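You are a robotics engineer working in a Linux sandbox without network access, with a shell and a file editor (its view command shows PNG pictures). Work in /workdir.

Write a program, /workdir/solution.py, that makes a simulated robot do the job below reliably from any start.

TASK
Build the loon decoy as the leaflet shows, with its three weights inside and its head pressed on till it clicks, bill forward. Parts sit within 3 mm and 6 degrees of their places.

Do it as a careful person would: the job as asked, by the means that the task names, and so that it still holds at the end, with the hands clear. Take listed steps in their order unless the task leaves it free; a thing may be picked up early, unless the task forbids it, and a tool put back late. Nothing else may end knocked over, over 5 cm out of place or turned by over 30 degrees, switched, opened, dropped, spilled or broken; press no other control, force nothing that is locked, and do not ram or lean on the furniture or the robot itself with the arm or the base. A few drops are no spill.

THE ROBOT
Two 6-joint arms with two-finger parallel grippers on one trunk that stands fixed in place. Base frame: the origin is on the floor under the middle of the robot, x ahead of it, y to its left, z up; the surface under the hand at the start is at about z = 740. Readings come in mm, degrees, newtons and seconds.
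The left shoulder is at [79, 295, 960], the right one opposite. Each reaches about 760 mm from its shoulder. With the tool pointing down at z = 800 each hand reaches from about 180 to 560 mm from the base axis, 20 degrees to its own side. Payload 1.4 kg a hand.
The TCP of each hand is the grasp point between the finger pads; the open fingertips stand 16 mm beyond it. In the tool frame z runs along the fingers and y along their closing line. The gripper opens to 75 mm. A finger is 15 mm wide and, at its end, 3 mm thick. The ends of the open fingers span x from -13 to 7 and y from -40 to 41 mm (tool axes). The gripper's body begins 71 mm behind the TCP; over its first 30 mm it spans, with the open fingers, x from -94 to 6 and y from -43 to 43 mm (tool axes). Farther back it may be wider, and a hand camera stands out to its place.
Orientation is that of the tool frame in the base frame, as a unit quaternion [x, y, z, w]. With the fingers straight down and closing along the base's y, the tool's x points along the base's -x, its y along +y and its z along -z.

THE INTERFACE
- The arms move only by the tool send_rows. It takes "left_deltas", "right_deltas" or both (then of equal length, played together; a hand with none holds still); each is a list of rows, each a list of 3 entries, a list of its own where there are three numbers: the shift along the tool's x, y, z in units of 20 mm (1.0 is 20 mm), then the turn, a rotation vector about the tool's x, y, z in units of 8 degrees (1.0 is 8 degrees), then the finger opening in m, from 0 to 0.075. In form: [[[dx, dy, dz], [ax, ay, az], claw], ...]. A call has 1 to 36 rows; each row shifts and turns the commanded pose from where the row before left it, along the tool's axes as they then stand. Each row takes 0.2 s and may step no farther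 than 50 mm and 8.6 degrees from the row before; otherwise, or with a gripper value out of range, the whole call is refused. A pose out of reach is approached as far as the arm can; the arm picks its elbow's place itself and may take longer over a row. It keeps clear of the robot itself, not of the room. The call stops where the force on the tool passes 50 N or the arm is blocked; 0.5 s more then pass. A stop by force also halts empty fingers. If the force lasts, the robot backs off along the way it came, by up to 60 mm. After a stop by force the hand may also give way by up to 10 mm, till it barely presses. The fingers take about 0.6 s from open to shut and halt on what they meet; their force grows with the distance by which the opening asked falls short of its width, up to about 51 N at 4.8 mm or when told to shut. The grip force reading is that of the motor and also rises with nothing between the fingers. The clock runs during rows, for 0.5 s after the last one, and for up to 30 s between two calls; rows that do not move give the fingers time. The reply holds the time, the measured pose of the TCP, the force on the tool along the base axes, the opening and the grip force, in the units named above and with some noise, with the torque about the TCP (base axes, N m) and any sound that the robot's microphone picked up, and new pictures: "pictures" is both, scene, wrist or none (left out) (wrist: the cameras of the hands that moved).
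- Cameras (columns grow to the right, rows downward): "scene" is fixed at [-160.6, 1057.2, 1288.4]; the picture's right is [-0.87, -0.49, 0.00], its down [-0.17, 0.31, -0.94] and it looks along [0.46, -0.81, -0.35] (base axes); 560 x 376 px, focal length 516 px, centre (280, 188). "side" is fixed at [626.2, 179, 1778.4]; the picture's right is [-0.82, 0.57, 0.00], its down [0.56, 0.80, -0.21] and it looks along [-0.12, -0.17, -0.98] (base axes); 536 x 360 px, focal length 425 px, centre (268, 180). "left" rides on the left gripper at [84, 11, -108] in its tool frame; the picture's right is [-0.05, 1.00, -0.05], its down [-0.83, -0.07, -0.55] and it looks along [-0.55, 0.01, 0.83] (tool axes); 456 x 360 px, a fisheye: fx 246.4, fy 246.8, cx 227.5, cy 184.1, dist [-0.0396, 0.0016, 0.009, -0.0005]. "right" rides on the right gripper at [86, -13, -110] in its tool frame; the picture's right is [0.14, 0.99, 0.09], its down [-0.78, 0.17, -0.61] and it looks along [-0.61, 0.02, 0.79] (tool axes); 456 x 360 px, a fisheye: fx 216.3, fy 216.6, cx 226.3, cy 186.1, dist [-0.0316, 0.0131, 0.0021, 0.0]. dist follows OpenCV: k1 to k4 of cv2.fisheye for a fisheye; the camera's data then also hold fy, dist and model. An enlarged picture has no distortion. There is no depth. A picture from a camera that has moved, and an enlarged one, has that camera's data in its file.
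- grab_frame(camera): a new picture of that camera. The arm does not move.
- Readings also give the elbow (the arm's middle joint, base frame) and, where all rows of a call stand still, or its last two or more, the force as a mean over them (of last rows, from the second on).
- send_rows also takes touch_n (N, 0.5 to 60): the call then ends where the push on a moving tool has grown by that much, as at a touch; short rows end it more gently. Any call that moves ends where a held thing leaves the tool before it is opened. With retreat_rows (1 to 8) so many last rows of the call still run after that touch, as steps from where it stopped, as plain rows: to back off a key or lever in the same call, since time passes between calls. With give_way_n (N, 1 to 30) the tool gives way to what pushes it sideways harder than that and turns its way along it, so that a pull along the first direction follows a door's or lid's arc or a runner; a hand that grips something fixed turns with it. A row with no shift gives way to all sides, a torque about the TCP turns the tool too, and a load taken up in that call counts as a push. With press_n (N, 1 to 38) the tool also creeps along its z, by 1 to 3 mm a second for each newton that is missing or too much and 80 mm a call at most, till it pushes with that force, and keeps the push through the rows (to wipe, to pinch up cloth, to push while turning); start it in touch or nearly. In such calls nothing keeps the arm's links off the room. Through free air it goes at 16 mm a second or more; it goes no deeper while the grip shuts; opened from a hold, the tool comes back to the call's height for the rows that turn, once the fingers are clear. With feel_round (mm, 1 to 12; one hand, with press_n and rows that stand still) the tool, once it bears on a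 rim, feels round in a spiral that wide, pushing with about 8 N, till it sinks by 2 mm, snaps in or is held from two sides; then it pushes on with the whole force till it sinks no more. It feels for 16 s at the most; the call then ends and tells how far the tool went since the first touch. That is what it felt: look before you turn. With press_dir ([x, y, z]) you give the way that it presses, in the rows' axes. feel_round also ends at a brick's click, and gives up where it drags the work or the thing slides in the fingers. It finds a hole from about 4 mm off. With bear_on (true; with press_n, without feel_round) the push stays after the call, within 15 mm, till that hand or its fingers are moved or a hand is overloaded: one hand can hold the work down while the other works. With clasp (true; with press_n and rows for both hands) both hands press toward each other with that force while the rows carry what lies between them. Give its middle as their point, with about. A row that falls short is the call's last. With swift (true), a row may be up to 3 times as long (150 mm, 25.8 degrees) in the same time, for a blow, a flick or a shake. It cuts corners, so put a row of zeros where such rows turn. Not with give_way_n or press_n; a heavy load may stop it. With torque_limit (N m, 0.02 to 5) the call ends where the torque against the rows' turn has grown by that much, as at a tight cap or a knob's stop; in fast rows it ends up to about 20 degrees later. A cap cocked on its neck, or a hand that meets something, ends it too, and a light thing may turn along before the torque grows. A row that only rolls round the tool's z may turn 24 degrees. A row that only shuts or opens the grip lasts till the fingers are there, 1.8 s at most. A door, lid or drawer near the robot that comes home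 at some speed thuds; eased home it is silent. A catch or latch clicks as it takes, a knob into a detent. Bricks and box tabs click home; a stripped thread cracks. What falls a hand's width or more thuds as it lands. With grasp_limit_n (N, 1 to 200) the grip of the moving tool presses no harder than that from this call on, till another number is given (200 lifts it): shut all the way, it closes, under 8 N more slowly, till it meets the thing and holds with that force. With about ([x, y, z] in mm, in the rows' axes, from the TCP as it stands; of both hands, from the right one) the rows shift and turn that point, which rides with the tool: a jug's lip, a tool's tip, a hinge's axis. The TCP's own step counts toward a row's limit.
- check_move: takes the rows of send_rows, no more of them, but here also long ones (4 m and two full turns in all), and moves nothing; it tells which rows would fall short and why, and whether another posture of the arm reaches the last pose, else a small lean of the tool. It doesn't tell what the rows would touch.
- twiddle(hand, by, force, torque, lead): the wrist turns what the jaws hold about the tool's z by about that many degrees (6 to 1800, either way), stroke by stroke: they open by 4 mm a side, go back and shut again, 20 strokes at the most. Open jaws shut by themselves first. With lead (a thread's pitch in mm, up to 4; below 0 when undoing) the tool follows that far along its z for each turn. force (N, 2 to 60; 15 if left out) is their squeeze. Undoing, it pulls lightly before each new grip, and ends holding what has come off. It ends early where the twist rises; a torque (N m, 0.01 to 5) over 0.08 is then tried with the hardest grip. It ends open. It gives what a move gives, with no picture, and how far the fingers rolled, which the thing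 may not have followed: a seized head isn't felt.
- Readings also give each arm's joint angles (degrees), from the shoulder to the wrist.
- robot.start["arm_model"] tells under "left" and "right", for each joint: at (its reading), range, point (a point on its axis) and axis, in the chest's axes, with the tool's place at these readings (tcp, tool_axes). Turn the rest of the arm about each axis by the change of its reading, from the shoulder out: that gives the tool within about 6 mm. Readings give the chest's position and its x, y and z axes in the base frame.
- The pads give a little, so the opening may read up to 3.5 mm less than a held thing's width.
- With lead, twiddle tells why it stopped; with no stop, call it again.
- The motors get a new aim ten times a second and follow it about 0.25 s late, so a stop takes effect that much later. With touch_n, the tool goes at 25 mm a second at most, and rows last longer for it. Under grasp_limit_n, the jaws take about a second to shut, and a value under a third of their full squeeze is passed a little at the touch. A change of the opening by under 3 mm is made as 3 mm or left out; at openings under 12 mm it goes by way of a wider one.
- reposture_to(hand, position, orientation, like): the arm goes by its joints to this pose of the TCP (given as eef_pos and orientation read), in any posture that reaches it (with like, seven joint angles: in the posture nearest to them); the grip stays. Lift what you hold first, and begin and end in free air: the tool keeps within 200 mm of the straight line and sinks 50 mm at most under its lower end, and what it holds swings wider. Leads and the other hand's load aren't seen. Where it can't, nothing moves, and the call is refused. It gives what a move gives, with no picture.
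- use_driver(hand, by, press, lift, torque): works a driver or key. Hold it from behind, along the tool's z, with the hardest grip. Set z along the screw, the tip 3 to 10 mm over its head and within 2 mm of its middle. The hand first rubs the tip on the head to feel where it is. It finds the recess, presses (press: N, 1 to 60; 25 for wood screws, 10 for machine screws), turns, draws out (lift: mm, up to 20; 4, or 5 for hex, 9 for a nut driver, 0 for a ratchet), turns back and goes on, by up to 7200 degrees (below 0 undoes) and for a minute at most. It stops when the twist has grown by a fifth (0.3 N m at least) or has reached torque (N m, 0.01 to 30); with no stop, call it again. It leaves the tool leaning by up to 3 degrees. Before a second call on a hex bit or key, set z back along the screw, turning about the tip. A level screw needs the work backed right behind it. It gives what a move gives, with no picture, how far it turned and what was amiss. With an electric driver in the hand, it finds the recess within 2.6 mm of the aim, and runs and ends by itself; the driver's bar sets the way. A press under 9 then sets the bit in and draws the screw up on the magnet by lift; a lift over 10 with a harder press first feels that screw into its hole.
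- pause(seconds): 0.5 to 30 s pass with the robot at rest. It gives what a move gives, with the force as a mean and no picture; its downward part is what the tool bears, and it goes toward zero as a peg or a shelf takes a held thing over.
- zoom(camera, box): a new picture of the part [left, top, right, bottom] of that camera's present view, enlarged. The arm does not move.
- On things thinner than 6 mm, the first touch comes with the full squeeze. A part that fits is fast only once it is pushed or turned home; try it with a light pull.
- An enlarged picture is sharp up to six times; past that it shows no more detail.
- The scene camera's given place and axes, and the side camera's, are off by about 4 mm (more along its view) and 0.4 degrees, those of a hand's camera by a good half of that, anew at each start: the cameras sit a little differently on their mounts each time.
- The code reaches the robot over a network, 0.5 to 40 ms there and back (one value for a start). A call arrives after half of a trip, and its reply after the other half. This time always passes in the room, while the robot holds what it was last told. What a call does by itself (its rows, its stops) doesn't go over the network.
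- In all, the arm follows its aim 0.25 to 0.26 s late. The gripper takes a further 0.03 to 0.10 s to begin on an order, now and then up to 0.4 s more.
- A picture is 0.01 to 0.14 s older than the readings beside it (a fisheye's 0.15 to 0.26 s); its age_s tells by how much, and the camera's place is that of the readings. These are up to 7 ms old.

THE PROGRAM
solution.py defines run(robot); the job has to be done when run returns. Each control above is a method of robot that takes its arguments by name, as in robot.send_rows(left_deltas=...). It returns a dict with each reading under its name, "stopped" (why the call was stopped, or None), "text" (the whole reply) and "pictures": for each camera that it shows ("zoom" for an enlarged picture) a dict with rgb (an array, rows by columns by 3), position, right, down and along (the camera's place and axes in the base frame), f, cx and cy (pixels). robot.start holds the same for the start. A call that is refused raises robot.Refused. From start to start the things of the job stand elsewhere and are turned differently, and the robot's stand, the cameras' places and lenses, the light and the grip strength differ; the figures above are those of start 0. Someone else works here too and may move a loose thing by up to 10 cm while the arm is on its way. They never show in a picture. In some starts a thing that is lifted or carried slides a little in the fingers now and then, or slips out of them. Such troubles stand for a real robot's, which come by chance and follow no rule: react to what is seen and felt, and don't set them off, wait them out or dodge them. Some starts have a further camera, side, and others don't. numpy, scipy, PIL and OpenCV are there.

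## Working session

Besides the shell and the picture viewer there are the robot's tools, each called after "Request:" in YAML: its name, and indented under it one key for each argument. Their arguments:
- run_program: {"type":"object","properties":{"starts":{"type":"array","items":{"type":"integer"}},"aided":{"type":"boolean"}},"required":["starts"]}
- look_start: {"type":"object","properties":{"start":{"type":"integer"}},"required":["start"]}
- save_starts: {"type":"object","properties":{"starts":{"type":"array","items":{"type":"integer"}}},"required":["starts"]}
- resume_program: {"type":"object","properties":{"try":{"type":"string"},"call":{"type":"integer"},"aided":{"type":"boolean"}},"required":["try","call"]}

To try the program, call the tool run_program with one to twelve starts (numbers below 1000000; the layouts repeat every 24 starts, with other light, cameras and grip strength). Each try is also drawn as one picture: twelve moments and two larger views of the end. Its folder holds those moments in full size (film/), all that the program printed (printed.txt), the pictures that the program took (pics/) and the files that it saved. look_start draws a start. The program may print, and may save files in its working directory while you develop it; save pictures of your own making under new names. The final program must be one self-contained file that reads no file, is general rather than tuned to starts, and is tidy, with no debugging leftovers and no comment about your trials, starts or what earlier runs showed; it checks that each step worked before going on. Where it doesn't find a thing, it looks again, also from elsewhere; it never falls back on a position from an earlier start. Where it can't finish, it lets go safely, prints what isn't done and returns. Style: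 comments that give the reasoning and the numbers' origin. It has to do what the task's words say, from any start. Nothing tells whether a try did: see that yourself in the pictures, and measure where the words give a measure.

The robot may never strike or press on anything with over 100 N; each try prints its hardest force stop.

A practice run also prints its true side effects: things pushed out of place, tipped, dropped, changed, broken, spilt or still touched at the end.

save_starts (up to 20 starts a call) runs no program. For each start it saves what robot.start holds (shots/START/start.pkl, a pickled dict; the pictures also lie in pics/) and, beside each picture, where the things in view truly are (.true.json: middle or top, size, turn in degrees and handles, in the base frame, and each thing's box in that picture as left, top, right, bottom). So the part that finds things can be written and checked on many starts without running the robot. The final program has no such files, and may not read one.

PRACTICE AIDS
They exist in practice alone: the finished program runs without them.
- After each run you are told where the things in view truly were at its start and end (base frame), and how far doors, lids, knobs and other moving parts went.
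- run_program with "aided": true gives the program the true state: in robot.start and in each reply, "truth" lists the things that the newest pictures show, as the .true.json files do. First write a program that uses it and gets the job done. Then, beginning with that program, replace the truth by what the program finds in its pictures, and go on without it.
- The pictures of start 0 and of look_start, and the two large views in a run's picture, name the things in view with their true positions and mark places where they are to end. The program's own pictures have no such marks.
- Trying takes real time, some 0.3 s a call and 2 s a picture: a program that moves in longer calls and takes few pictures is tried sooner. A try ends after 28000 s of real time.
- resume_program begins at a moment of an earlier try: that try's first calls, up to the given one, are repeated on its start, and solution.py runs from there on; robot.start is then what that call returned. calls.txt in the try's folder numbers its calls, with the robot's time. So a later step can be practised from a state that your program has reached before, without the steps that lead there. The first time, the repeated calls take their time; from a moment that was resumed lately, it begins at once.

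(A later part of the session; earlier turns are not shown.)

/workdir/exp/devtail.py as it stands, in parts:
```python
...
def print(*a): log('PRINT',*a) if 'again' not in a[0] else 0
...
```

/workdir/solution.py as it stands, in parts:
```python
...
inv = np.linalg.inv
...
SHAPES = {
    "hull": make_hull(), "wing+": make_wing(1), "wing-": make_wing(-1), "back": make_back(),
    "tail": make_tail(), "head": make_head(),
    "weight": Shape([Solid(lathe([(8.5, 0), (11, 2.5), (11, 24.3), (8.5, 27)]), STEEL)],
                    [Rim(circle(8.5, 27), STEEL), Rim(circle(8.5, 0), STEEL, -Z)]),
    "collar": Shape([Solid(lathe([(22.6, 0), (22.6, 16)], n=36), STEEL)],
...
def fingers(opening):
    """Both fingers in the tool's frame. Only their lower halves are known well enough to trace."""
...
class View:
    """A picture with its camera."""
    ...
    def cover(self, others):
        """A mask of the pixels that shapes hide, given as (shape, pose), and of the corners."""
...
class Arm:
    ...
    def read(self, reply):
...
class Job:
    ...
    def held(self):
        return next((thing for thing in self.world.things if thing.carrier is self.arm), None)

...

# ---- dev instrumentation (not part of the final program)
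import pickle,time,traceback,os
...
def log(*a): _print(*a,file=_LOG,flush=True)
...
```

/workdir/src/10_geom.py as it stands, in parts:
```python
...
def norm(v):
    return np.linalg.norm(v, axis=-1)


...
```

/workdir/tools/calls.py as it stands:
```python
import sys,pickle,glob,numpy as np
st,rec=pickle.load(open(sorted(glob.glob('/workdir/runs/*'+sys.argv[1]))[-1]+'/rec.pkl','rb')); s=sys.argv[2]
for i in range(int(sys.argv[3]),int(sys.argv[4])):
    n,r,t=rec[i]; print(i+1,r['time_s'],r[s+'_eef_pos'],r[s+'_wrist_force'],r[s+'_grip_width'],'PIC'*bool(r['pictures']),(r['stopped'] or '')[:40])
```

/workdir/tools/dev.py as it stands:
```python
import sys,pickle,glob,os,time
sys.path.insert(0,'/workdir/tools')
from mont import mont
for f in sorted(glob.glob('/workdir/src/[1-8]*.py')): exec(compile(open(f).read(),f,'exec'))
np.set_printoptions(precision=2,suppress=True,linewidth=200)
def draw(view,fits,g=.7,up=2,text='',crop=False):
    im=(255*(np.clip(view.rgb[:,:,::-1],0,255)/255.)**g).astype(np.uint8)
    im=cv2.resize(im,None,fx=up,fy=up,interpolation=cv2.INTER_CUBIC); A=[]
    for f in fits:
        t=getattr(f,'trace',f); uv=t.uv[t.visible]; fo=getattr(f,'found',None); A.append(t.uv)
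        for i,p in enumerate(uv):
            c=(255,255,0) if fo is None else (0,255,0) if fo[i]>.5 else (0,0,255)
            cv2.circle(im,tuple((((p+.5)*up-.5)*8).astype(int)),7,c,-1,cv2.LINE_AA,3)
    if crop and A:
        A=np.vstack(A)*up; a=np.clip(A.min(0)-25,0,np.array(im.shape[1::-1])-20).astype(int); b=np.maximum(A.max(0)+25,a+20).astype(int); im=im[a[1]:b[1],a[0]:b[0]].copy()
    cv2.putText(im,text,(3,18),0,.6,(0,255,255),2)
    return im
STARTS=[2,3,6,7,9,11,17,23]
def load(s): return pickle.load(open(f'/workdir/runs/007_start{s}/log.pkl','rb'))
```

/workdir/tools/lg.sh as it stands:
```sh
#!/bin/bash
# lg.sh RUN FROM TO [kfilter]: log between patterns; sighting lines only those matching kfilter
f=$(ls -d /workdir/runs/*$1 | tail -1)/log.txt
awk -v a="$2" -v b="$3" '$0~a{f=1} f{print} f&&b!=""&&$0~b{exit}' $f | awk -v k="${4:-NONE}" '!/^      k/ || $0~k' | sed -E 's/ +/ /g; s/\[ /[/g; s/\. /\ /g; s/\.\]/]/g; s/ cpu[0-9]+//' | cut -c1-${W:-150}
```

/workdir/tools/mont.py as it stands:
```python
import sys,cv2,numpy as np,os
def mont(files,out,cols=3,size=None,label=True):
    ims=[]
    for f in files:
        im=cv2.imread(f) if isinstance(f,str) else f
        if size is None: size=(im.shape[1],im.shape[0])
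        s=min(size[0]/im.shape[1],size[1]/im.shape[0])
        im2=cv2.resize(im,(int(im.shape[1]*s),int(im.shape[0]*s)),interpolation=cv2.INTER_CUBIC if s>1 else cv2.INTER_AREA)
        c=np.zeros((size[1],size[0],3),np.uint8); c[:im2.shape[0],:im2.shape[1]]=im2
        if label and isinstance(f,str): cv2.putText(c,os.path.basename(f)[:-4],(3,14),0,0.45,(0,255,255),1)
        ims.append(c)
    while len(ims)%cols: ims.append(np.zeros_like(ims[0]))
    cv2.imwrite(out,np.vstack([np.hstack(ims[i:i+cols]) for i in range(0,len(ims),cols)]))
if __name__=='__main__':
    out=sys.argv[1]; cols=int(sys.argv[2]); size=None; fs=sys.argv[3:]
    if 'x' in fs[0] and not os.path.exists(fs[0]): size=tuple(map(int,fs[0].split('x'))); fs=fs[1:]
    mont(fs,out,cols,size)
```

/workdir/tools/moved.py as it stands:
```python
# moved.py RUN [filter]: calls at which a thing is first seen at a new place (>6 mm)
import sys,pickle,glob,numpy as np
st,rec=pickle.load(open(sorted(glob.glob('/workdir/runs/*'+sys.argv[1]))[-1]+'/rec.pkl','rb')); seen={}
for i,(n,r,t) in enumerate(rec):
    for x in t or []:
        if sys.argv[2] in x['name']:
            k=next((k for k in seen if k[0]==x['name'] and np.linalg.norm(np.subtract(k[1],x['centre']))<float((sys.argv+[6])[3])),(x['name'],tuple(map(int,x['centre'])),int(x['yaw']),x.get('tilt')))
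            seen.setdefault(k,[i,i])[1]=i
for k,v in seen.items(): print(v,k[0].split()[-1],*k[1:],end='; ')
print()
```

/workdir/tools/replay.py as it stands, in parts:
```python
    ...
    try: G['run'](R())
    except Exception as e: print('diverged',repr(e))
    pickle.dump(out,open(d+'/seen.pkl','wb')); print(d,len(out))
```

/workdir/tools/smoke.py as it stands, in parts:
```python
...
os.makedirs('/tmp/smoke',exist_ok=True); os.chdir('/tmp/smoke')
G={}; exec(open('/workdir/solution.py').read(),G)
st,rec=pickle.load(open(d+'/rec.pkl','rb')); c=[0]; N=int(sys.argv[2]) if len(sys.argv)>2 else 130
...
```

```bash
cd /workdir && python3 tools/moved.py 022_start5 hull 1.5; python3 tools/moved.py 022_start12 hull 1.5; python3 tools/moved.py 022_start6 hull 1.5; W=120 tools/lg.sh 022_start5 "c399" "c458" "back|hull"
```

```text
[0, 583] hull (502, -134, 772) -117 0; [584, 679] hull (510, -141, 772) -120 0; [680, 681] hull (513, -139, 772) -121 0; [682, 695] hull (513, -137, 772) -121 0; 
[0, 530] hull (550, -207, 785) -110 0; [531, 531] hull (551, -205, 785) -111 0; [532, 536] hull (551, -203, 785) -112 0; 
[0, 308] hull (474, -246, 772) -120 0; [309, 313] hull (477, -243, 772) -117 0; [314, 325] hull (466, -243, 772) -114 0; [326, 352] hull (467, -240, 772) -111 0; [353, 353] hull (466, -236, 772) -109 0; [354, 393] hull (467, -233, 772) -109 0; [394, 395] hull (471, -232, 772) -95 0; [396, 523] hull (463, -233, 772) -102 0; 
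 insert tool [502 -140 824] yaw 64 tilt 15 slack 38 [c399]
 k117 back mm0 sup 0.94 sh 0.31 sur 0.4 [-0.1 0 0 ] [-0.2 0 0.2]
 k117 hull mm0 sup 0.69 sh 0.45 sur 1.6 [-0.4 0.5 -2.2] [0.1 -0.2 0.2]
 k117 hull mm25 sup 0.69 sh 0.45 sur 1.6 [-0.4 0.5 -2.2] [0.1 -0.2 0.2]
 k117 hull mm25L sup 0.69 sh 0.45 sur 1.5 [-0.4 0.5 -2.2] [0.1 -0.2 0.2]
 k118 back mm0 sup 0.76 sh 0.32 sur 0.6 [-0.1 0.2 0 ] [0 -0 -0.4]
 k118 back mm20 sup 0.76 sh 0.32 sur 0.6 [-0 0.2 -0 ] [0 -0 -0.3]
 k118 back mm20L sup 0.56 sh 0.35 sur 2.7 [13.8 -0.3 7.8] [0.1 36.2 -0.2]
 k118 hull mm0 sup 0.70 sh 0.46 sur 1.8 [-0.1 0.7 -1.2] [-0 -0.4 -0.1]
 k118 hull mm25 sup 0.70 sh 0.46 sur 1.8 [-0.1 0.7 -1.2] [-0 -0.4 -0.1]
 k118 hull mm25L sup 0.70 sh 0.46 sur 1.2 [-0 0.8 -1.2] [-0.1 -0.5 -0.1]
 k119 back mm0 sup 0.73 sh 0.32 sur 0.5 [-0.2 0.1 0.1] [-0 -0.1 -0.3]
 k119 back mm20 sup 0.73 sh 0.32 sur 0.4 [-0.2 0.1 -0 ] [-0.1 -0.2 -0.2]
 k119 back mm20L sup 0.94 sh 0.35 sur 2.3 [-5 -2.6 1.1] [1.3 -2.2 3.7]
 k119 hull mm0 sup 0.75 sh 0.43 sur 1.8 [-1 -0.7 -1 ] [-0.1 -0.2 0.1]
 k119 hull mm25 sup 0.75 sh 0.43 sur 1.8 [-1 -0.7 -1.1] [-0.1 -0.2 0.1]
 k119 hull mm25L sup 0.75 sh 0.43 sur 0.9 [-1 -0.8 -1 ] [-0.1 -0.2 0.1]
 k120 back mm0 sup 0.78 sh 0.26 sur 3.2 [-4 -0.3 2.5] [-0.1 0 -0.4]
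 k120 back mm20 sup 0.60 sh 0.33 sur 0.9 [0.6 -0.2 0.6] [-0.6 1.1 -0.1]
 k120 back mm20L sup 0.92 sh 0.23 sur 1.1 [-4.6 -0.2 5.2] [-0.2 3.1 -1 ]
 k120 hull mm0 sup 0.72 sh 0.39 sur 1.4 [-0.6 -0.7 -1.2] [-0.2 -0.1 0.1]
 k120 hull mm25 sup 0.72 sh 0.39 sur 1.4 [-0.6 -0.7 -1.2] [-0.2 -0.1 0.1]
 k120 hull mm25L sup 0.74 sh 0.39 sur 1.0 [-0.6 -0.7 -1.2] [-0.2 -0.1 0.1]
 ! stopped in row 3 (right hand): touch
 ! stopped in row 3 (right hand): touch
 reach False [-2.7 -1.2 26 ] in hull [4.4 -2.2 71.7] F [-3.1, -2.5, 0.5]
 k121 back mm0 sup 0.59 sh 0.30 sur 0.8 [0.3 0 0.8] [-0.6 1.4 -0.5]
 k121 back mm20 sup 0.56 sh 0.31 sur 0.5 [-0 0.1 0.7] [-0.2 1 -0.3]
 k121 back mm20L sup 0.81 sh 0.29 sur 1.0 [-6.6 -0.2 0.5] [-1 -4.4 -1.2]
 k121 hull mm0 sup 0.74 sh 0.39 sur 1.2 [-1.4 0 -0.4] [-0.3 0.1 -0.1]
 k121 hull mm25 sup 0.74 sh 0.39 sur 1.2 [-1.4 0 -0.4] [-0.3 0.1 -0.1]
 k121 hull mm25L sup 0.75 sh 0.39 sur 0.8 [-1.4 0 -0.4] [-0.4 0.1 -0.1]
 k122 back mm0 sup 0.59 sh 0.28 sur 0.6 [0.2 0.2 0.3] [-0.4 0.5 -0.7]
 k122 back mm20 sup 0.62 sh 0.28 sur 0.7 [-0.2 0.2 0.6] [-0.4 0.7 -0.7]
 k122 back mm20L sup 0.86 sh 0.30 sur 1.4 [11.6 -0.1 4.6] [1.1 15.1 1.1]
 k122 hull mm0 sup 0.78 sh 0.41 sur 0.9 [-0.5 -0.1 -0.7] [-0.3 0.2 0 ]
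 k122 hull mm25 sup 0.78 sh 0.41 sur 0.9 [-0.5 -0.1 -0.7] [-0.3 0.2 0 ]
 k122 hull mm25L sup 0.77 sh 0.41 sur 0.8 [-0.5 -0.1 -0.6] [-0.4 0.2 0 ]
 k123 back mm0 sup 0.41 sh 0.33 sur 0.9 [0.7 0.4 -0.2] [-0 -0.1 -1 ]
 k123 back mm20 sup 0.40 sh 0.33 sur 1.1 [0.8 0.2 -0.6] [-0.2 0.2 -1.1]
 k123 back mm20L sup 0.51 sh 0.35 sur 0.5 [0.8 -0.3 -2.3] [0.8 3.6 -0.7]
 put_back [c450]
 ! stopped in row 13 (right hand): touch
 ! stopped in row 3 (right hand): touch
 reach False [1.2 1.4 16.2] in hull [-132.6 -174.6 27.3] F [1.9, 1.8, 4.0]
 LOSE back
 SETBACK the back isn't properly in the fingers [c458]
```

```bash
cd /workdir && python3 tools/mont.py v/a.png 2 800x630 runs/022_start5/k{116,117,119,123}.jpg; python3 tools/calls.py 022_start5 right 416 426; tools/lg.sh 022_start6 "ADVANCE back" "ADVANCE collar" | head -40
```

```text
417 512.8 [502.3, -140.2, 845.4] [0.6, 0.0, -1.0] 40.5  
418 513.6 [502.4, -140.5, 846.4] [-4.3, -0.8, -1.4] 40.5  
419 514.4 [502.5, -140.0, 846.9] [-0.8, 0.6, -1.1] 40.5 PIC 
420 515.8 [501.0, -132.3, 843.6] [-5.3, -1.9, -0.1] 40.5  
421 516.5 [502.5, -132.4, 843.4] [-4.3, -1.5, -0.2] 40.5  
422 517.3 [502.2, -133.1, 843.0] [0.4, 0.1, 0.5] 40.5  
423 518.1 [502.2, -133.1, 843.0] [0.3, 0.1, -0.2] 40.5 PIC 
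424 519.4 [500.5, -132.7, 840.0] [1.0, -0.1, 5.6] 40.5  
425 520.2 [500.9, -131.9, 839.2] [-3.8, -1.5, 3.7] 40.5  
426 520.9 [501.1, -131.5, 838.9] [-4.4, -1.7, 6.5] 40.5  
ADVANCE back [c282]
 pick right [650 -69 736] yaw 77 tilt 0 | tool [640 -104 780] yaw 72 tilt 40 roll -7 pad [-30 0 32.5] slack 16 [c282]
 reach True [-0.1 -0.1 0.7] F [-6.7, -2.4, 1.1]
 width 41.5
 insert tool [453 -278 824] yaw 65 tilt 36 slack 57 [c300]
 ! stopped in row 5 (right hand): touch
 reach False [7.7 2.6 8.5] in hull [-5.9 6.2 55.7] F [-2.9, -3.6, 14.7]
 reach False [6.2 2.8 8.3] in hull [-4.5 5.1 55.2] F [-2.3, -2.4, 10.3]
 ! stopped in row 6 (right hand): touch
 reach False [3.9 3.3 7.3] in hull [-2.6 2.7 54.3] F [-0.1, -2.2, 8.4]
 reach True [1.3 0.7 0.8] in hull [-0.6 1.2 46.4] F [0.8, -0.3, -0.1]
 ! stopped in row 5 (right hand): touch
 reach False [17 3.4 15.4] in hull [-8.9 19 63.2] F [-0.7, -0.4, 11.1]
 reach True [1.1 0.6 0.3] in hull [1.1 -0.7 45.9] F [-1.2, -0.4, 0.6]
 SEATED back [0.4 -2.1 0.5] [c413]
ADVANCE collar [c413]
```

View /workdir/v/a.png

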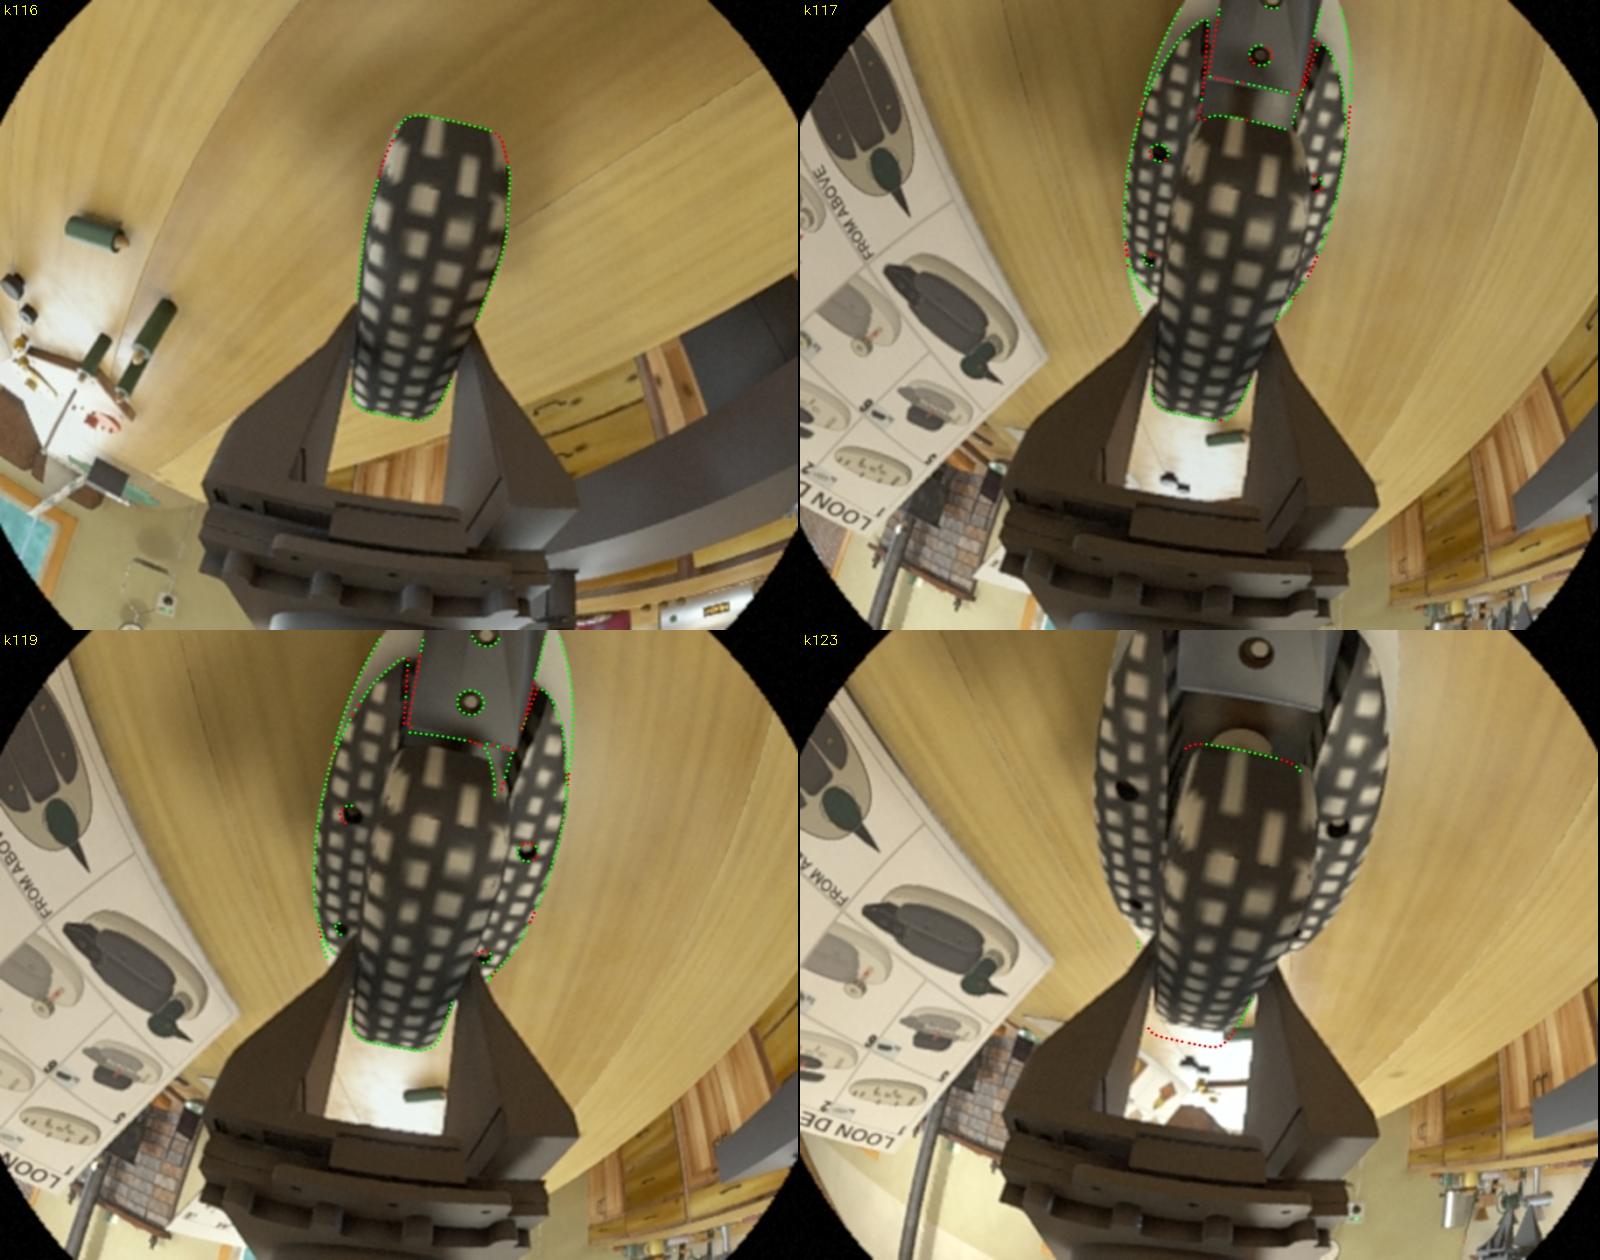

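```bash
cd /workdir && W=110 tools/lg.sh 022_start6 "ADVANCE back" "ADVANCE collar" "back|hull mm0" | head -42; python3 tools/calls.py 022_start6 right 306 312
```

```text
ADVANCE back [c282]
 pick right [650 -69 736] yaw 77 tilt 0 | tool [640 -104 780] yaw 72 tilt 40 roll -7 pad [-30 0 32.5] slack 16
 k86 back mm0 sup 0.99 sh 1.00 sur 1.9 [2.7 0.4 2.5] [-0.4 -0.1 0.4]
 k87 back mm0 sup 1.00 sh 1.00 sur 1.2 [0.4 0.5 -0.8] [0.3 0.3 0.1]
 reach True [-0.1 -0.1 0.7] F [-6.7, -2.4, 1.1]
 k88 back mm0 sup 0.87 sh 0.82 sur 1.5 [-0.3 -2 0.9] [5 -4.3 -1.1]
 width 41.5
 insert tool [453 -278 824] yaw 65 tilt 36 slack 57 [c300]
 k89 back mm0 sup 0.66 sh 0.52 sur 0.9 [0.9 0.3 -0.4] [-0.2 0 0.4]
 k89 back mm20 sup 0.65 sh 0.53 sur 1.0 [1 0.4 -0.3] [-0.3 -0 0.4]
 k89 back mm20L sup 0.86 sh 0.55 sur 1.8 [-0.3 -0 -12.4] [-1.7 12.6 0.2]
 k90 back mm0 sup 0.68 sh 0.53 sur 2.3 [1.2 1 -0.9] [-0.7 0.2 1.2]
 k90 back mm15 sup 0.63 sh 0.52 sur 1.9 [1.3 0.5 -0.5] [-1.2 -0.4 0.6]
 k90 back mm15L sup 0.76 sh 0.55 sur 1.9 [-0.5 0.4 -12.1] [-1.4 12.4 0.8]
 k89 hull mm0 sup 0.72 sh 0.65 sur 2.4 [1.1 1.6 -1.4] [0.5 -1.2 -0.6]
 k91 back mm0 sup 0.76 sh 0.57 sur 0.8 [-0 0.1 0.1] [0.8 0.6 0.2]
 k91 back mm20 sup 0.83 sh 0.57 sur 0.8 [-0.1 -0 0.1] [0.8 0.7 0 ]
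 k91 hull mm0 sup 0.75 sh 0.64 sur 1.4 [1.5 0.7 -0.4] [0.2 -0.4 -0.1]
 ! stopped in row 5 (right hand): touch
 reach False [7.7 2.6 8.5] in hull [-5.9 6.2 55.7] F [-2.9, -3.6, 14.7]
 k92 hull mm0 sup 0.23 sh 0.53 sur 1.6 [-1.2 2.2 -0.5] [0 0.2 -0.3]
 k92 back mm0 sup 0.65 sh 0.32 sur 1.9 [0 0.5 0.1] [-0.4 -0 -0.5]
 k92 back mm20 sup 0.56 sh 0.32 sur 1.7 [-0.2 0.4 -0.1] [-0.4 0 -0.5]
 k92 back mm20L sup 0.59 sh 0.33 sur 1.5 [-12.1 0.7 1.4] [-0.4 -18.1 2.3]
 k93 back mm0 sup 0.57 sh 0.30 sur 3.2 [-3.3 0.8 1.2] [0.6 0.3 0.5]
 k93 back mm15 sup 0.68 sh 0.32 sur 4.2 [1.3 0.9 0.7] [-0.2 -0.2 -1.2]
 k93 back mm15L sup 0.64 sh 0.32 sur 0.9 [1.6 1.3 2.3] [-0.5 -2.9 -0.7]
 k94 back mm0 sup 0.51 sh 0.58 sur 1.4 [1.6 -0.1 0 ] [0.2 1.6 0.2]
 k94 back mm20 sup 0.50 sh 0.56 sur 1.3 [1.8 -0 0.1] [-0.1 1.3 0.1]
 k94 back mm20L sup 0.56 sh 0.52 sur 1.7 [-3.6 1.4 -3.3] [-0.9 -12.9 -2 ]
 k95 back mm0 sup 0.57 sh 0.40 sur 1.6 [-1.5 -0.1 0.1] [0.3 0.2 0.7]
 k95 back mm15 sup 0.57 sh 0.46 sur 1.6 [-1 -0.4 0.5] [0.4 0.9 0.5]
 k95 back mm15L sup 0.45 sh 0.47 sur 3.1 [-3.3 -0.3 -1.2] [6.1 -10 -3.4]
 k94 hull mm0 sup 0.37 sh 0.52 sur 3.5 [-2.9 -2.7 -2.2] [-0.9 -0.3 0.7]
 k96 back mm0 sup 0.82 sh 0.56 sur 0.4 [0.2 0 -0.2] [0 0.1 0.2]
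 k96 hull mm0 sup 0.72 sh 0.63 sur 1.2 [0.8 0.9 0.5] [0.1 -0.1 -0.1]
 reach False [6.2 2.8 8.3] in hull [-4.5 5.1 55.2] F [-2.3, -2.4, 10.3]
 k97 hull mm0 sup 0.59 sh 0.52 sur 3.6 [-2 0.1 -1.9] [-1.3 -0.6 1.9]
 k97 back mm0 sup 0.61 sh 0.27 sur 0.5 [0.2 -0 -0.2] [0 -0 0.2]
 k97 back mm20 sup 0.67 sh 0.27 sur 0.7 [0.2 0.1 -0.3] [0 0.1 0.2]
 k97 back mm20L sup 0.85 sh 0.31 sur 1.3 [-5.5 2.1 3.8] [-2.7 -1.2 -0.5]
 k98 back mm0 sup 0.60 sh 0.29 sur 3.5 [-2.3 0.5 1.1] [0.3 0.9 0.4]
307 409.9 [451.5, -281.6, 847.5] [0.0, 0.0, 0.8] 41.5  
308 410.6 [450.7, -281.5, 845.2] [-1.4, 0.4, 1.2] 41.5  
309 411.3 [450.7, -281.5, 845.3] [-0.8, 0.2, 0.0] 41.5  
310 413.2 [459.6, -278.4, 831.2] [0.6, -0.5, 1.7] 41.5  stopped in row 5 (right hand): the force
311 414.4 [459.2, -278.1, 830.1] [-1.8, -0.7, 7.3] 41.5  
312 415.3 [458.7, -278.7, 828.7] [-2.9, -3.6, 14.7] 41.5  
```

```bash
cd /workdir && python3 tools/mont.py v/a.png 2 700x550 runs/022_start6/k0{88,89,91,92}.jpg; python3 - <<'E'
import pickle,numpy as np
from scipy.spatial.transform import Rotation as R
st,rec=pickle.load(open('runs/022_start6/rec.pkl','rb'))
for i in range(296,316):
    n,r,t=rec[i]
    if n=='zoom': continue
    b=[x for x in t or [] if 'back' in x['name']]; M=R.from_quat(r['right_orientation']).as_matrix()
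    if b: print(i+1,b[0]['centre'],b[0]['yaw'],b[0]['tilt'],np.round((np.array(b[0]['centre'])-r['right_eef_pos'])@M),np.round(np.degrees(np.arcsin(M[2,:2]))),'PIC'*len(r['pictures']))
E
```

```text
297 [649.0, -66.0, 756.0] 77.0 0 [-17.   6.  38.] [-39.  -4.] 
298 [651.0, -65.0, 756.0] 73.0 0 [-18.   5.  39.] [-39.  -4.] 
299 [649.0, -65.0, 814.0] 73.0 1 [-18.   6.  41.] [-39.  -4.] 
300 [649.0, -65.0, 814.0] 73.0 1 [-18.   6.  41.] [-39.  -4.] PIC
301 [468.0, -240.0, 853.0] 67.0 5 [-18.   5.  40.] [-36.  -2.] 
302 [467.0, -242.0, 853.0] 68.0 4 [-18.   4.  39.] [-36.  -2.] 
303 [467.0, -242.0, 853.0] 68.0 4 [-18.   4.  39.] [-36.  -2.] PIC
305 [468.0, -243.0, 842.0] 67.0 9 [-19.   5.  38.] [-47.  -1.] 
306 [468.0, -243.0, 842.0] 67.0 9 [-19.   6.  39.] [-47.  -1.] PIC
307 [469.0, -243.0, 835.0] 67.0 9 [-19.   5.  39.] [-48.  -2.] 
308 [468.0, -243.0, 833.0] 67.0 9 [-19.   5.  39.] [-48.  -1.] 
309 [468.0, -243.0, 833.0] 67.0 9 [-19.   5.  39.] [-48.  -1.] 
310 [477.0, -241.0, 821.0] 68.0 11 [-18.   5.  38.] [-50.  -3.] 
311 [477.0, -241.0, 821.0] 68.0 11 [-19.   4.  37.] [-50.  -3.] 
312 [477.0, -241.0, 821.0] 68.0 11 [-21.   4.  37.] [-50.  -3.] 
313 [477.0, -241.0, 821.0] 68.0 11 [-21.   4.  37.] [-50.  -3.] PIC
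315 [459.0, -248.0, 824.0] 69.0 7 [-17.   4.  40.] [-45.   2.] 
316 [459.0, -248.0, 825.0] 69.0 7 [-17.   4.  39.] [-45.   2.] PIC
```

View /workdir/v/a.png

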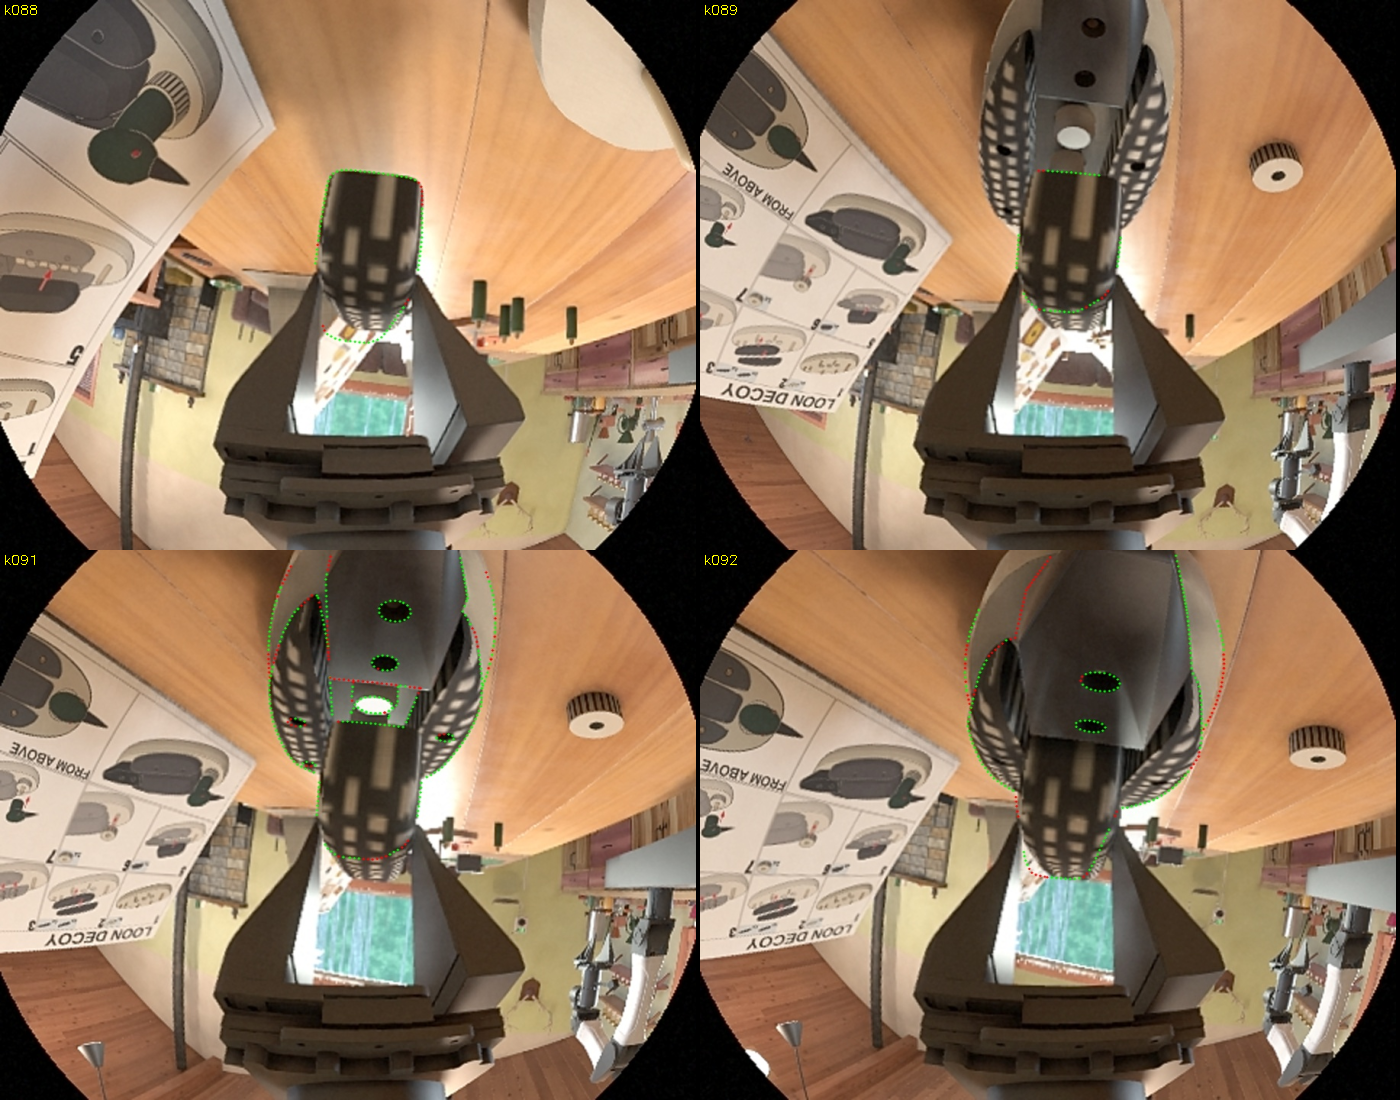

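```bash
cd /workdir && cat > tools/slides.py <<'E'
import pickle,glob,sys,numpy as np
from scipy.spatial.transform import Rotation as R
for d in sorted(sum((glob.glob('/workdir/runs/'+a) for a in sys.argv[1:]),[])):
    st,rec=pickle.load(open(d+'/rec.pkl','rb')); out=[]
    for s in ('left','right'):
        prev=None
        for i,(n,r,t) in enumerate(rec):
            if n=='zoom' or not t: continue
            if r[s+'_grasp_force']<12 or r[s+'_grip_width']<15:
                if prev and r[s+'_grip_width']<15: out.append(f'{i+1}:{prev[0]} SLIP')
                prev=None; continue
            x=min(t,key=lambda x:np.linalg.norm(np.subtract(x['centre'],r[s+'_eef_pos']))+100*bool(prev and prev[0]!=x['name'].split()[-1]))
            M=R.from_quat(r[s+'_orientation']).as_matrix(); p=np.subtract(x['centre'],r[s+'_eef_pos'])@M; k=x['name'].split()[-1]
            if np.linalg.norm(p)>70: continue
            if prev and prev[0]==k and np.linalg.norm(p-prev[1])>3.2: out.append(f'{i+1}:{k}{np.round(p-prev[1]).astype(int)} t{prev[2]}>{x["tilt"]} m{np.linalg.norm(np.subtract(r[s+"_eef_pos"],prev[3])):.0f}')
            prev=(k,p,x['tilt'],r[s+'_eef_pos'])
    print(d[-11:],'; '.join(out))
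E
python3 tools/slides.py '01[6-9]_*' '02[02]_*' | sed -E 's/ +/ /g' | cut -c1-420
```

```text
016_start20 96:wing[ 3 -1 3] t1>1 m265; 291:back[ 2 -4 4] t0>1 m253; 141:weight[17 1 2] t0>1 m296; 174:weight[12 -3 1] t0>0 m360; 201:weight[ 0 -9 1] t0>1 m243; 234:tail[-8 -6 1] t0>1 m109; 269:back[ 1 -14 9] t1>4 m325; 344:collar[-11 -4 -2] t0>0 m177; 371:head[ -4 -7 -10] t88>20 m202; 400:head[ 6 -3 2] t88>89 m272; 423:head[-3 -4 -2] t88>17 m234; 452:head[ 5 -7 -6] t88>16 m40; 484:head[ 2 -8 -7] t89>15 m41; 514:head
/016_start8 121:wing[-1 0 -3] t0>1 m301; 346:tail[ 1 -1 -3] t0>2 m243; 377:back[-1 -1 12] t1>7 m145; 411:collar[-7 0 3] t1>2 m204; 533:head[-2 -2 -4] t1>2 m10; 534:head[ -1 -2 -11] t2>1 m10
/017_start1 62:wing[ 7 -9 1] t0>1 m279; 134:wing[ 5 -6 2] t1>1 m242; 87:wing[ 1 4 -3] t0>1 m176; 245:weight[ 0 -3 -2] t0>1 m258; 285:tail[ 3 0 -2] t0>1 m300; 362:collar[ 8 -4 -2] t0>0 m452; 404:head[ 3 0 -2] t88>89 m201; 426:head[-1 0 -4] t88>12 m182
/017_start2 68:wing[-5 6 0] t0>4 m144; 88:wing[11 -3 1] t0>1 m183; 120:wing SLIP; 135:wing SLIP; 155:wing[5 5 2] t0>0 m296; 317:tail[-3 5 0] t7>6 m50; 318:tail[13 0 -5] t6>8 m289; 319:tail[ 3 -2 0] t8>2 m24; 379:back[3 3 0] t0>1 m269; 487:head SLIP; 511:head[-10 -8 1] t88>5 m473; 544:head[ 4 1 -2] t0>1 m187; 192:weight[-3 6 2] t1>1 m189; 222:weight[ 0 -3 -1] t1>1 m193; 265:weight[-7 -2 2] t0>1 m317; 342:tail[-9 6 0] 
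017_start20 76:wing[ 1 -2 4] t0>2 m365; 312:back[ 1 -3 4] t0>1 m257; 155:weight[17 0 2] t0>1 m296; 185:weight[12 -2 2] t0>0 m358; 221:weight[ -7 -11 -1] t0>1 m239; 253:tail[-7 -6 2] t0>0 m107; 290:back[ 1 -13 9] t1>1 m324; 350:collar[ -6 -11 0] t0>0 m274; 398:head[ 2 -6 -1] t88>88 m236; 418:head[-5 0 2] t88>10 m60; 447:head[-9 0 4] t88>88 m55; 467:head[-2 -4 -1] t88>19 m40; 497:head[ 8 1 -3] t88>6 m46; 525:head[ 8 -1
/017_start4 160:wing[ 2 -3 -3] t0>0 m239; 355:back[-1 -1 -3] t1>1 m264; 396:collar[0 4 1] t0>2 m329; 436:head[ 0 2 -5] t88>89 m175Traceback (most recent call last):
  File "/workdir/tools/slides.py", line 4, in <module>
    st,rec=pickle.load(open(d+'/rec.pkl','rb')); out=[]
                       ~~~~^^^^^^^^^^^^^^^^^^^
FileNotFoundError: [Errno 2] No such file or directory: '/workdir/runs/018_start0/rec.pkl'
```

```bash
cd /workdir && cat > tools/helds.py <<'E'
# helds.py RUN...: replays and saves each look at a held part (picture, pose in the camera before/after, fingers)
import sys,os,pickle,numpy as np,glob
for d in [sorted(glob.glob('/workdir/runs/*'+a))[-1] for a in sys.argv[1:]]:
    G={}; exec(open(d+'/solution.py').read().split('# ---- dev instr')[0],G); inv=np.linalg.inv
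    st,rec=pickle.load(open(d+'/rec.pkl','rb')); c=[0]; out=[]; n=[0]
    class R:
        start=st; Refused=StopIteration
        def __getattr__(s,n):
            def f(**k):
                m,r,t=rec[c[0]]; c[0]+=1; assert m==n; return r
            return f
    J=G['Job']; sh=J.sight_held; pk=J.pick
    def p2(s,*a): n[0]+=1; return pk(s,*a)
    def s2(s,view,*a):
        p=s.held(); out.append(dict(n=n[0],call=c[0],name=p.kind.name,pic=view.picture,pose=inv(s.arm.camera)@p.local,camera=s.arm.camera,width=s.arm.width,tool=s.arm.pose,truth=rec[c[0]-1][2])); return sh(s,view,*a)
    J.sight_held=s2; J.pick=p2; G['print']=lambda *a:0
    try: G['run'](R())
    except Exception as e: print('diverged',repr(e))
    pickle.dump(out,open(d+'/helds.pkl','wb'))
E
export OMP_NUM_THREADS=1; (python3 tools/helds.py 016_start8 017_start2 017_start1 019_start0 022_start3 022_start5 020_start9 & python3 tools/helds.py 022_start6 022_start7 022_start10 022_start12 020_start14 017_start4 017_start20; wait)
cat > /tmp/t.py <<'E'
exec(open('/workdir/tools/dev.py').read())
import glob,pickle
def tex(v):
    g=np.log(v.rgb.sum(-1)+40); return g-cv2.GaussianBlur(g,(0,0),4)
for f in sorted(glob.glob('/workdir/runs/*/helds.pkl')):
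    H=pickle.load(open(f,'rb')); o={}; ev=[]
    for a,b in zip(H,H[1:]):
        if a['n']!=b['n']: continue
        A,B=View(a['pic']),View(b['pic']); m=A.cover([(SHAPES[a['name']],a['pose'])])*(1-A.cover([(fingers(round(a['width'])),inv(a['camera']))]))
        m=cv2.erode(m,np.ones((9,9),np.uint8)) if a['name'][:2] in('wi','ba') else m
        x,y,w,h=cv2.boundingRect(m); n=30; tb=np.pad(tex(B),n)
        r=np.nan_to_num(cv2.matchTemplate(tb[y:y+h+2*n,x:x+w+2*n],tex(A)[y:y+h,x:x+w],cv2.TM_CCORR_NORMED,mask=m[y:y+h,x:x+w]))
        s=np.array(np.unravel_index(r.argmax(),r.shape))-n
        if norm(s)>1.5: ev.append(f"{b['call']}:{a['name']}{s} {r[n,n]:.2f}>{r.max():.2f}")
        else: o.setdefault(a['name'][:2],[]).append(r[n,n])
    print(f.split('/')[-2],' '.join(f'{k}{min(v):.2f}' for k,v in o.items()),'|','; '.join(ev))
E
python3 /tmp/t.py | sed -E 's/ +/ /g'
```

```text
diverged IndexError('list index out of range')
016_start8 wi0.96 we0.31 ta0.67 ba0.94 co0.91 he0.47 | 161:weight[-3 0] 0.18>0.30; 186:weight[29 5] 0.29>0.50; 193:weight[ 6 -6] 0.21>0.41; 321:weight[ 1 -8] 0.35>0.49; 380:back[-5 0] 0.17>0.71; 413:collar[ 7 -1] 0.09>0.59
017_start1 wi0.97 we0.39 ta0.54 ba0.91 co0.92 he0.81 | 176:weight[-18 -27] 0.24>0.38; 216:weight[20 -3] 0.17>0.30; 248:weight[ 1 -28] -0.05>0.26; 429:head[1 2] 0.13>0.15
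017_start2 wi0.93 we0.41 ta0.68 ba0.98 co0.69 he0.67 | 194:weight[14 -5] 0.05>0.36; 224:weight[-1 2] 0.49>0.54; 226:weight[0 2] 0.41>0.47; 240:weight[-11 0] 0.52>0.60; 513:head[-2 -1] 0.41>0.74
017_start20 wi0.95 we0.36 ta0.73 ba0.95 co0.51 he0.63 | 157:weight[-6 21] 0.14>0.37; 187:weight[8 0] 0.05>0.23; 194:weight[ 1 -3] 0.25>0.40; 230:weight[-1 2] 0.49>0.51
017_start4 wi0.96 we0.63 ta0.74 ba0.96 co0.87 he0.78 | 195:weight[ 0 -2] 0.54>0.58; 236:weight[-23 20] -0.32>0.34; 264:weight[15 29] 0.21>0.32; 271:weight[-16 21] 0.26>0.32
019_start0 wi0.97 we0.47 ta0.70 ba0.95 co0.79 he0.55 | 138:weight[ 0 -3] 0.43>0.51; 154:weight[ 6 -8] 0.23>0.53; 156:weight[2 1] 0.58>0.82; 165:weight[10 27] 0.10>0.43; 171:weight[-19 -6] 0.29>0.69; 179:weight[-23 28] 0.39>0.40; 186:weight[-18 9] 0.28>0.64; 189:weight[10 -1] 0.42>0.54; 196:weight[ 9 -5] 0.30>0.62; 202:weight[-22 0] 0.36>0.64; 210:weight[-19 29] 0.33>0.36; 218:weight[-19 6] 0.34>0.66; 223:weight[ 6 -2] 0.10>0.53; 228:weight[ 4 17] 0.21>0.37; 271:weight[-1 -3] 0.20>0.37; 298:weight[-5 3] 0.03>0.51; 345:weight[1 3] 0.20>0.41
020_start14 wi0.96 we0.48 ta0.72 ba0.95 co0.54 he0.70 | 134:weight[-19 19] 0.16>0.34; 137:weight[-30 -23] 0.02>0.42; 182:weight[-6 -4] -0.36>0.31; 221:weight[0 2] 0.37>0.47
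020_start9 wi0.94 we0.61 ta0.76 ba0.97 co0.91 he0.57 | 179:weight[-24 0] 0.10>0.37; 181:weight[16 22] 0.17>0.31
022_start10 wi0.79 we0.38 ta0.82 ba0.95 co0.79 he0.60 | 164:weight[5 0] -0.28>0.34; 196:weight[-27 2] -0.02>0.31; 224:weight[20 -2] 0.13>0.34
022_start12 wi0.95 we0.57 ta0.80 ba0.97 co0.97 he0.87 | 213:weight[15 -4] -0.15>0.33; 258:weight[0 3] 0.27>0.38; 265:weight[14 29] 0.29>0.41; 293:weight[-15 26] 0.25>0.28; 486:head[-2 0] 0.16>0.38
022_start3 wi0.98 we0.42 ta0.59 ba0.91 co0.76 he0.49 | 155:weight[14 2] -0.05>0.35; 194:weight[ 27 -18] -0.05>0.24; 359:weight[0 3] 0.12>0.42
022_start5 wi0.95 we0.44 ta0.64 ba0.75 co0.95 he0.54 | 209:weight[ 4 -3] -0.10>0.37; 245:weight[-15 -20] -0.08>0.29; 253:weight[-2 1] 0.38>0.46; 293:weight[18 28] -0.21>0.32; 450:back[19 -2] 0.26>0.29
022_start6 wi0.98 we0.54 ta0.76 ba0.82 co0.93 he0.44 | 174:weight[-27 7] 0.22>0.39; 234:weight[0 2] 0.25>0.44; 242:weight[15 0] 0.16>0.41; 246:weight[6 0] 0.31>0.54
022_start7 wi0.90 we0.33 ta0.66 ba0.95 co0.48 he0.36 | 207:weight[20 -2] -0.01>0.41; 270:weight[3 2] 0.33>0.35; 373:tail[-3 0] 0.29>0.43
```

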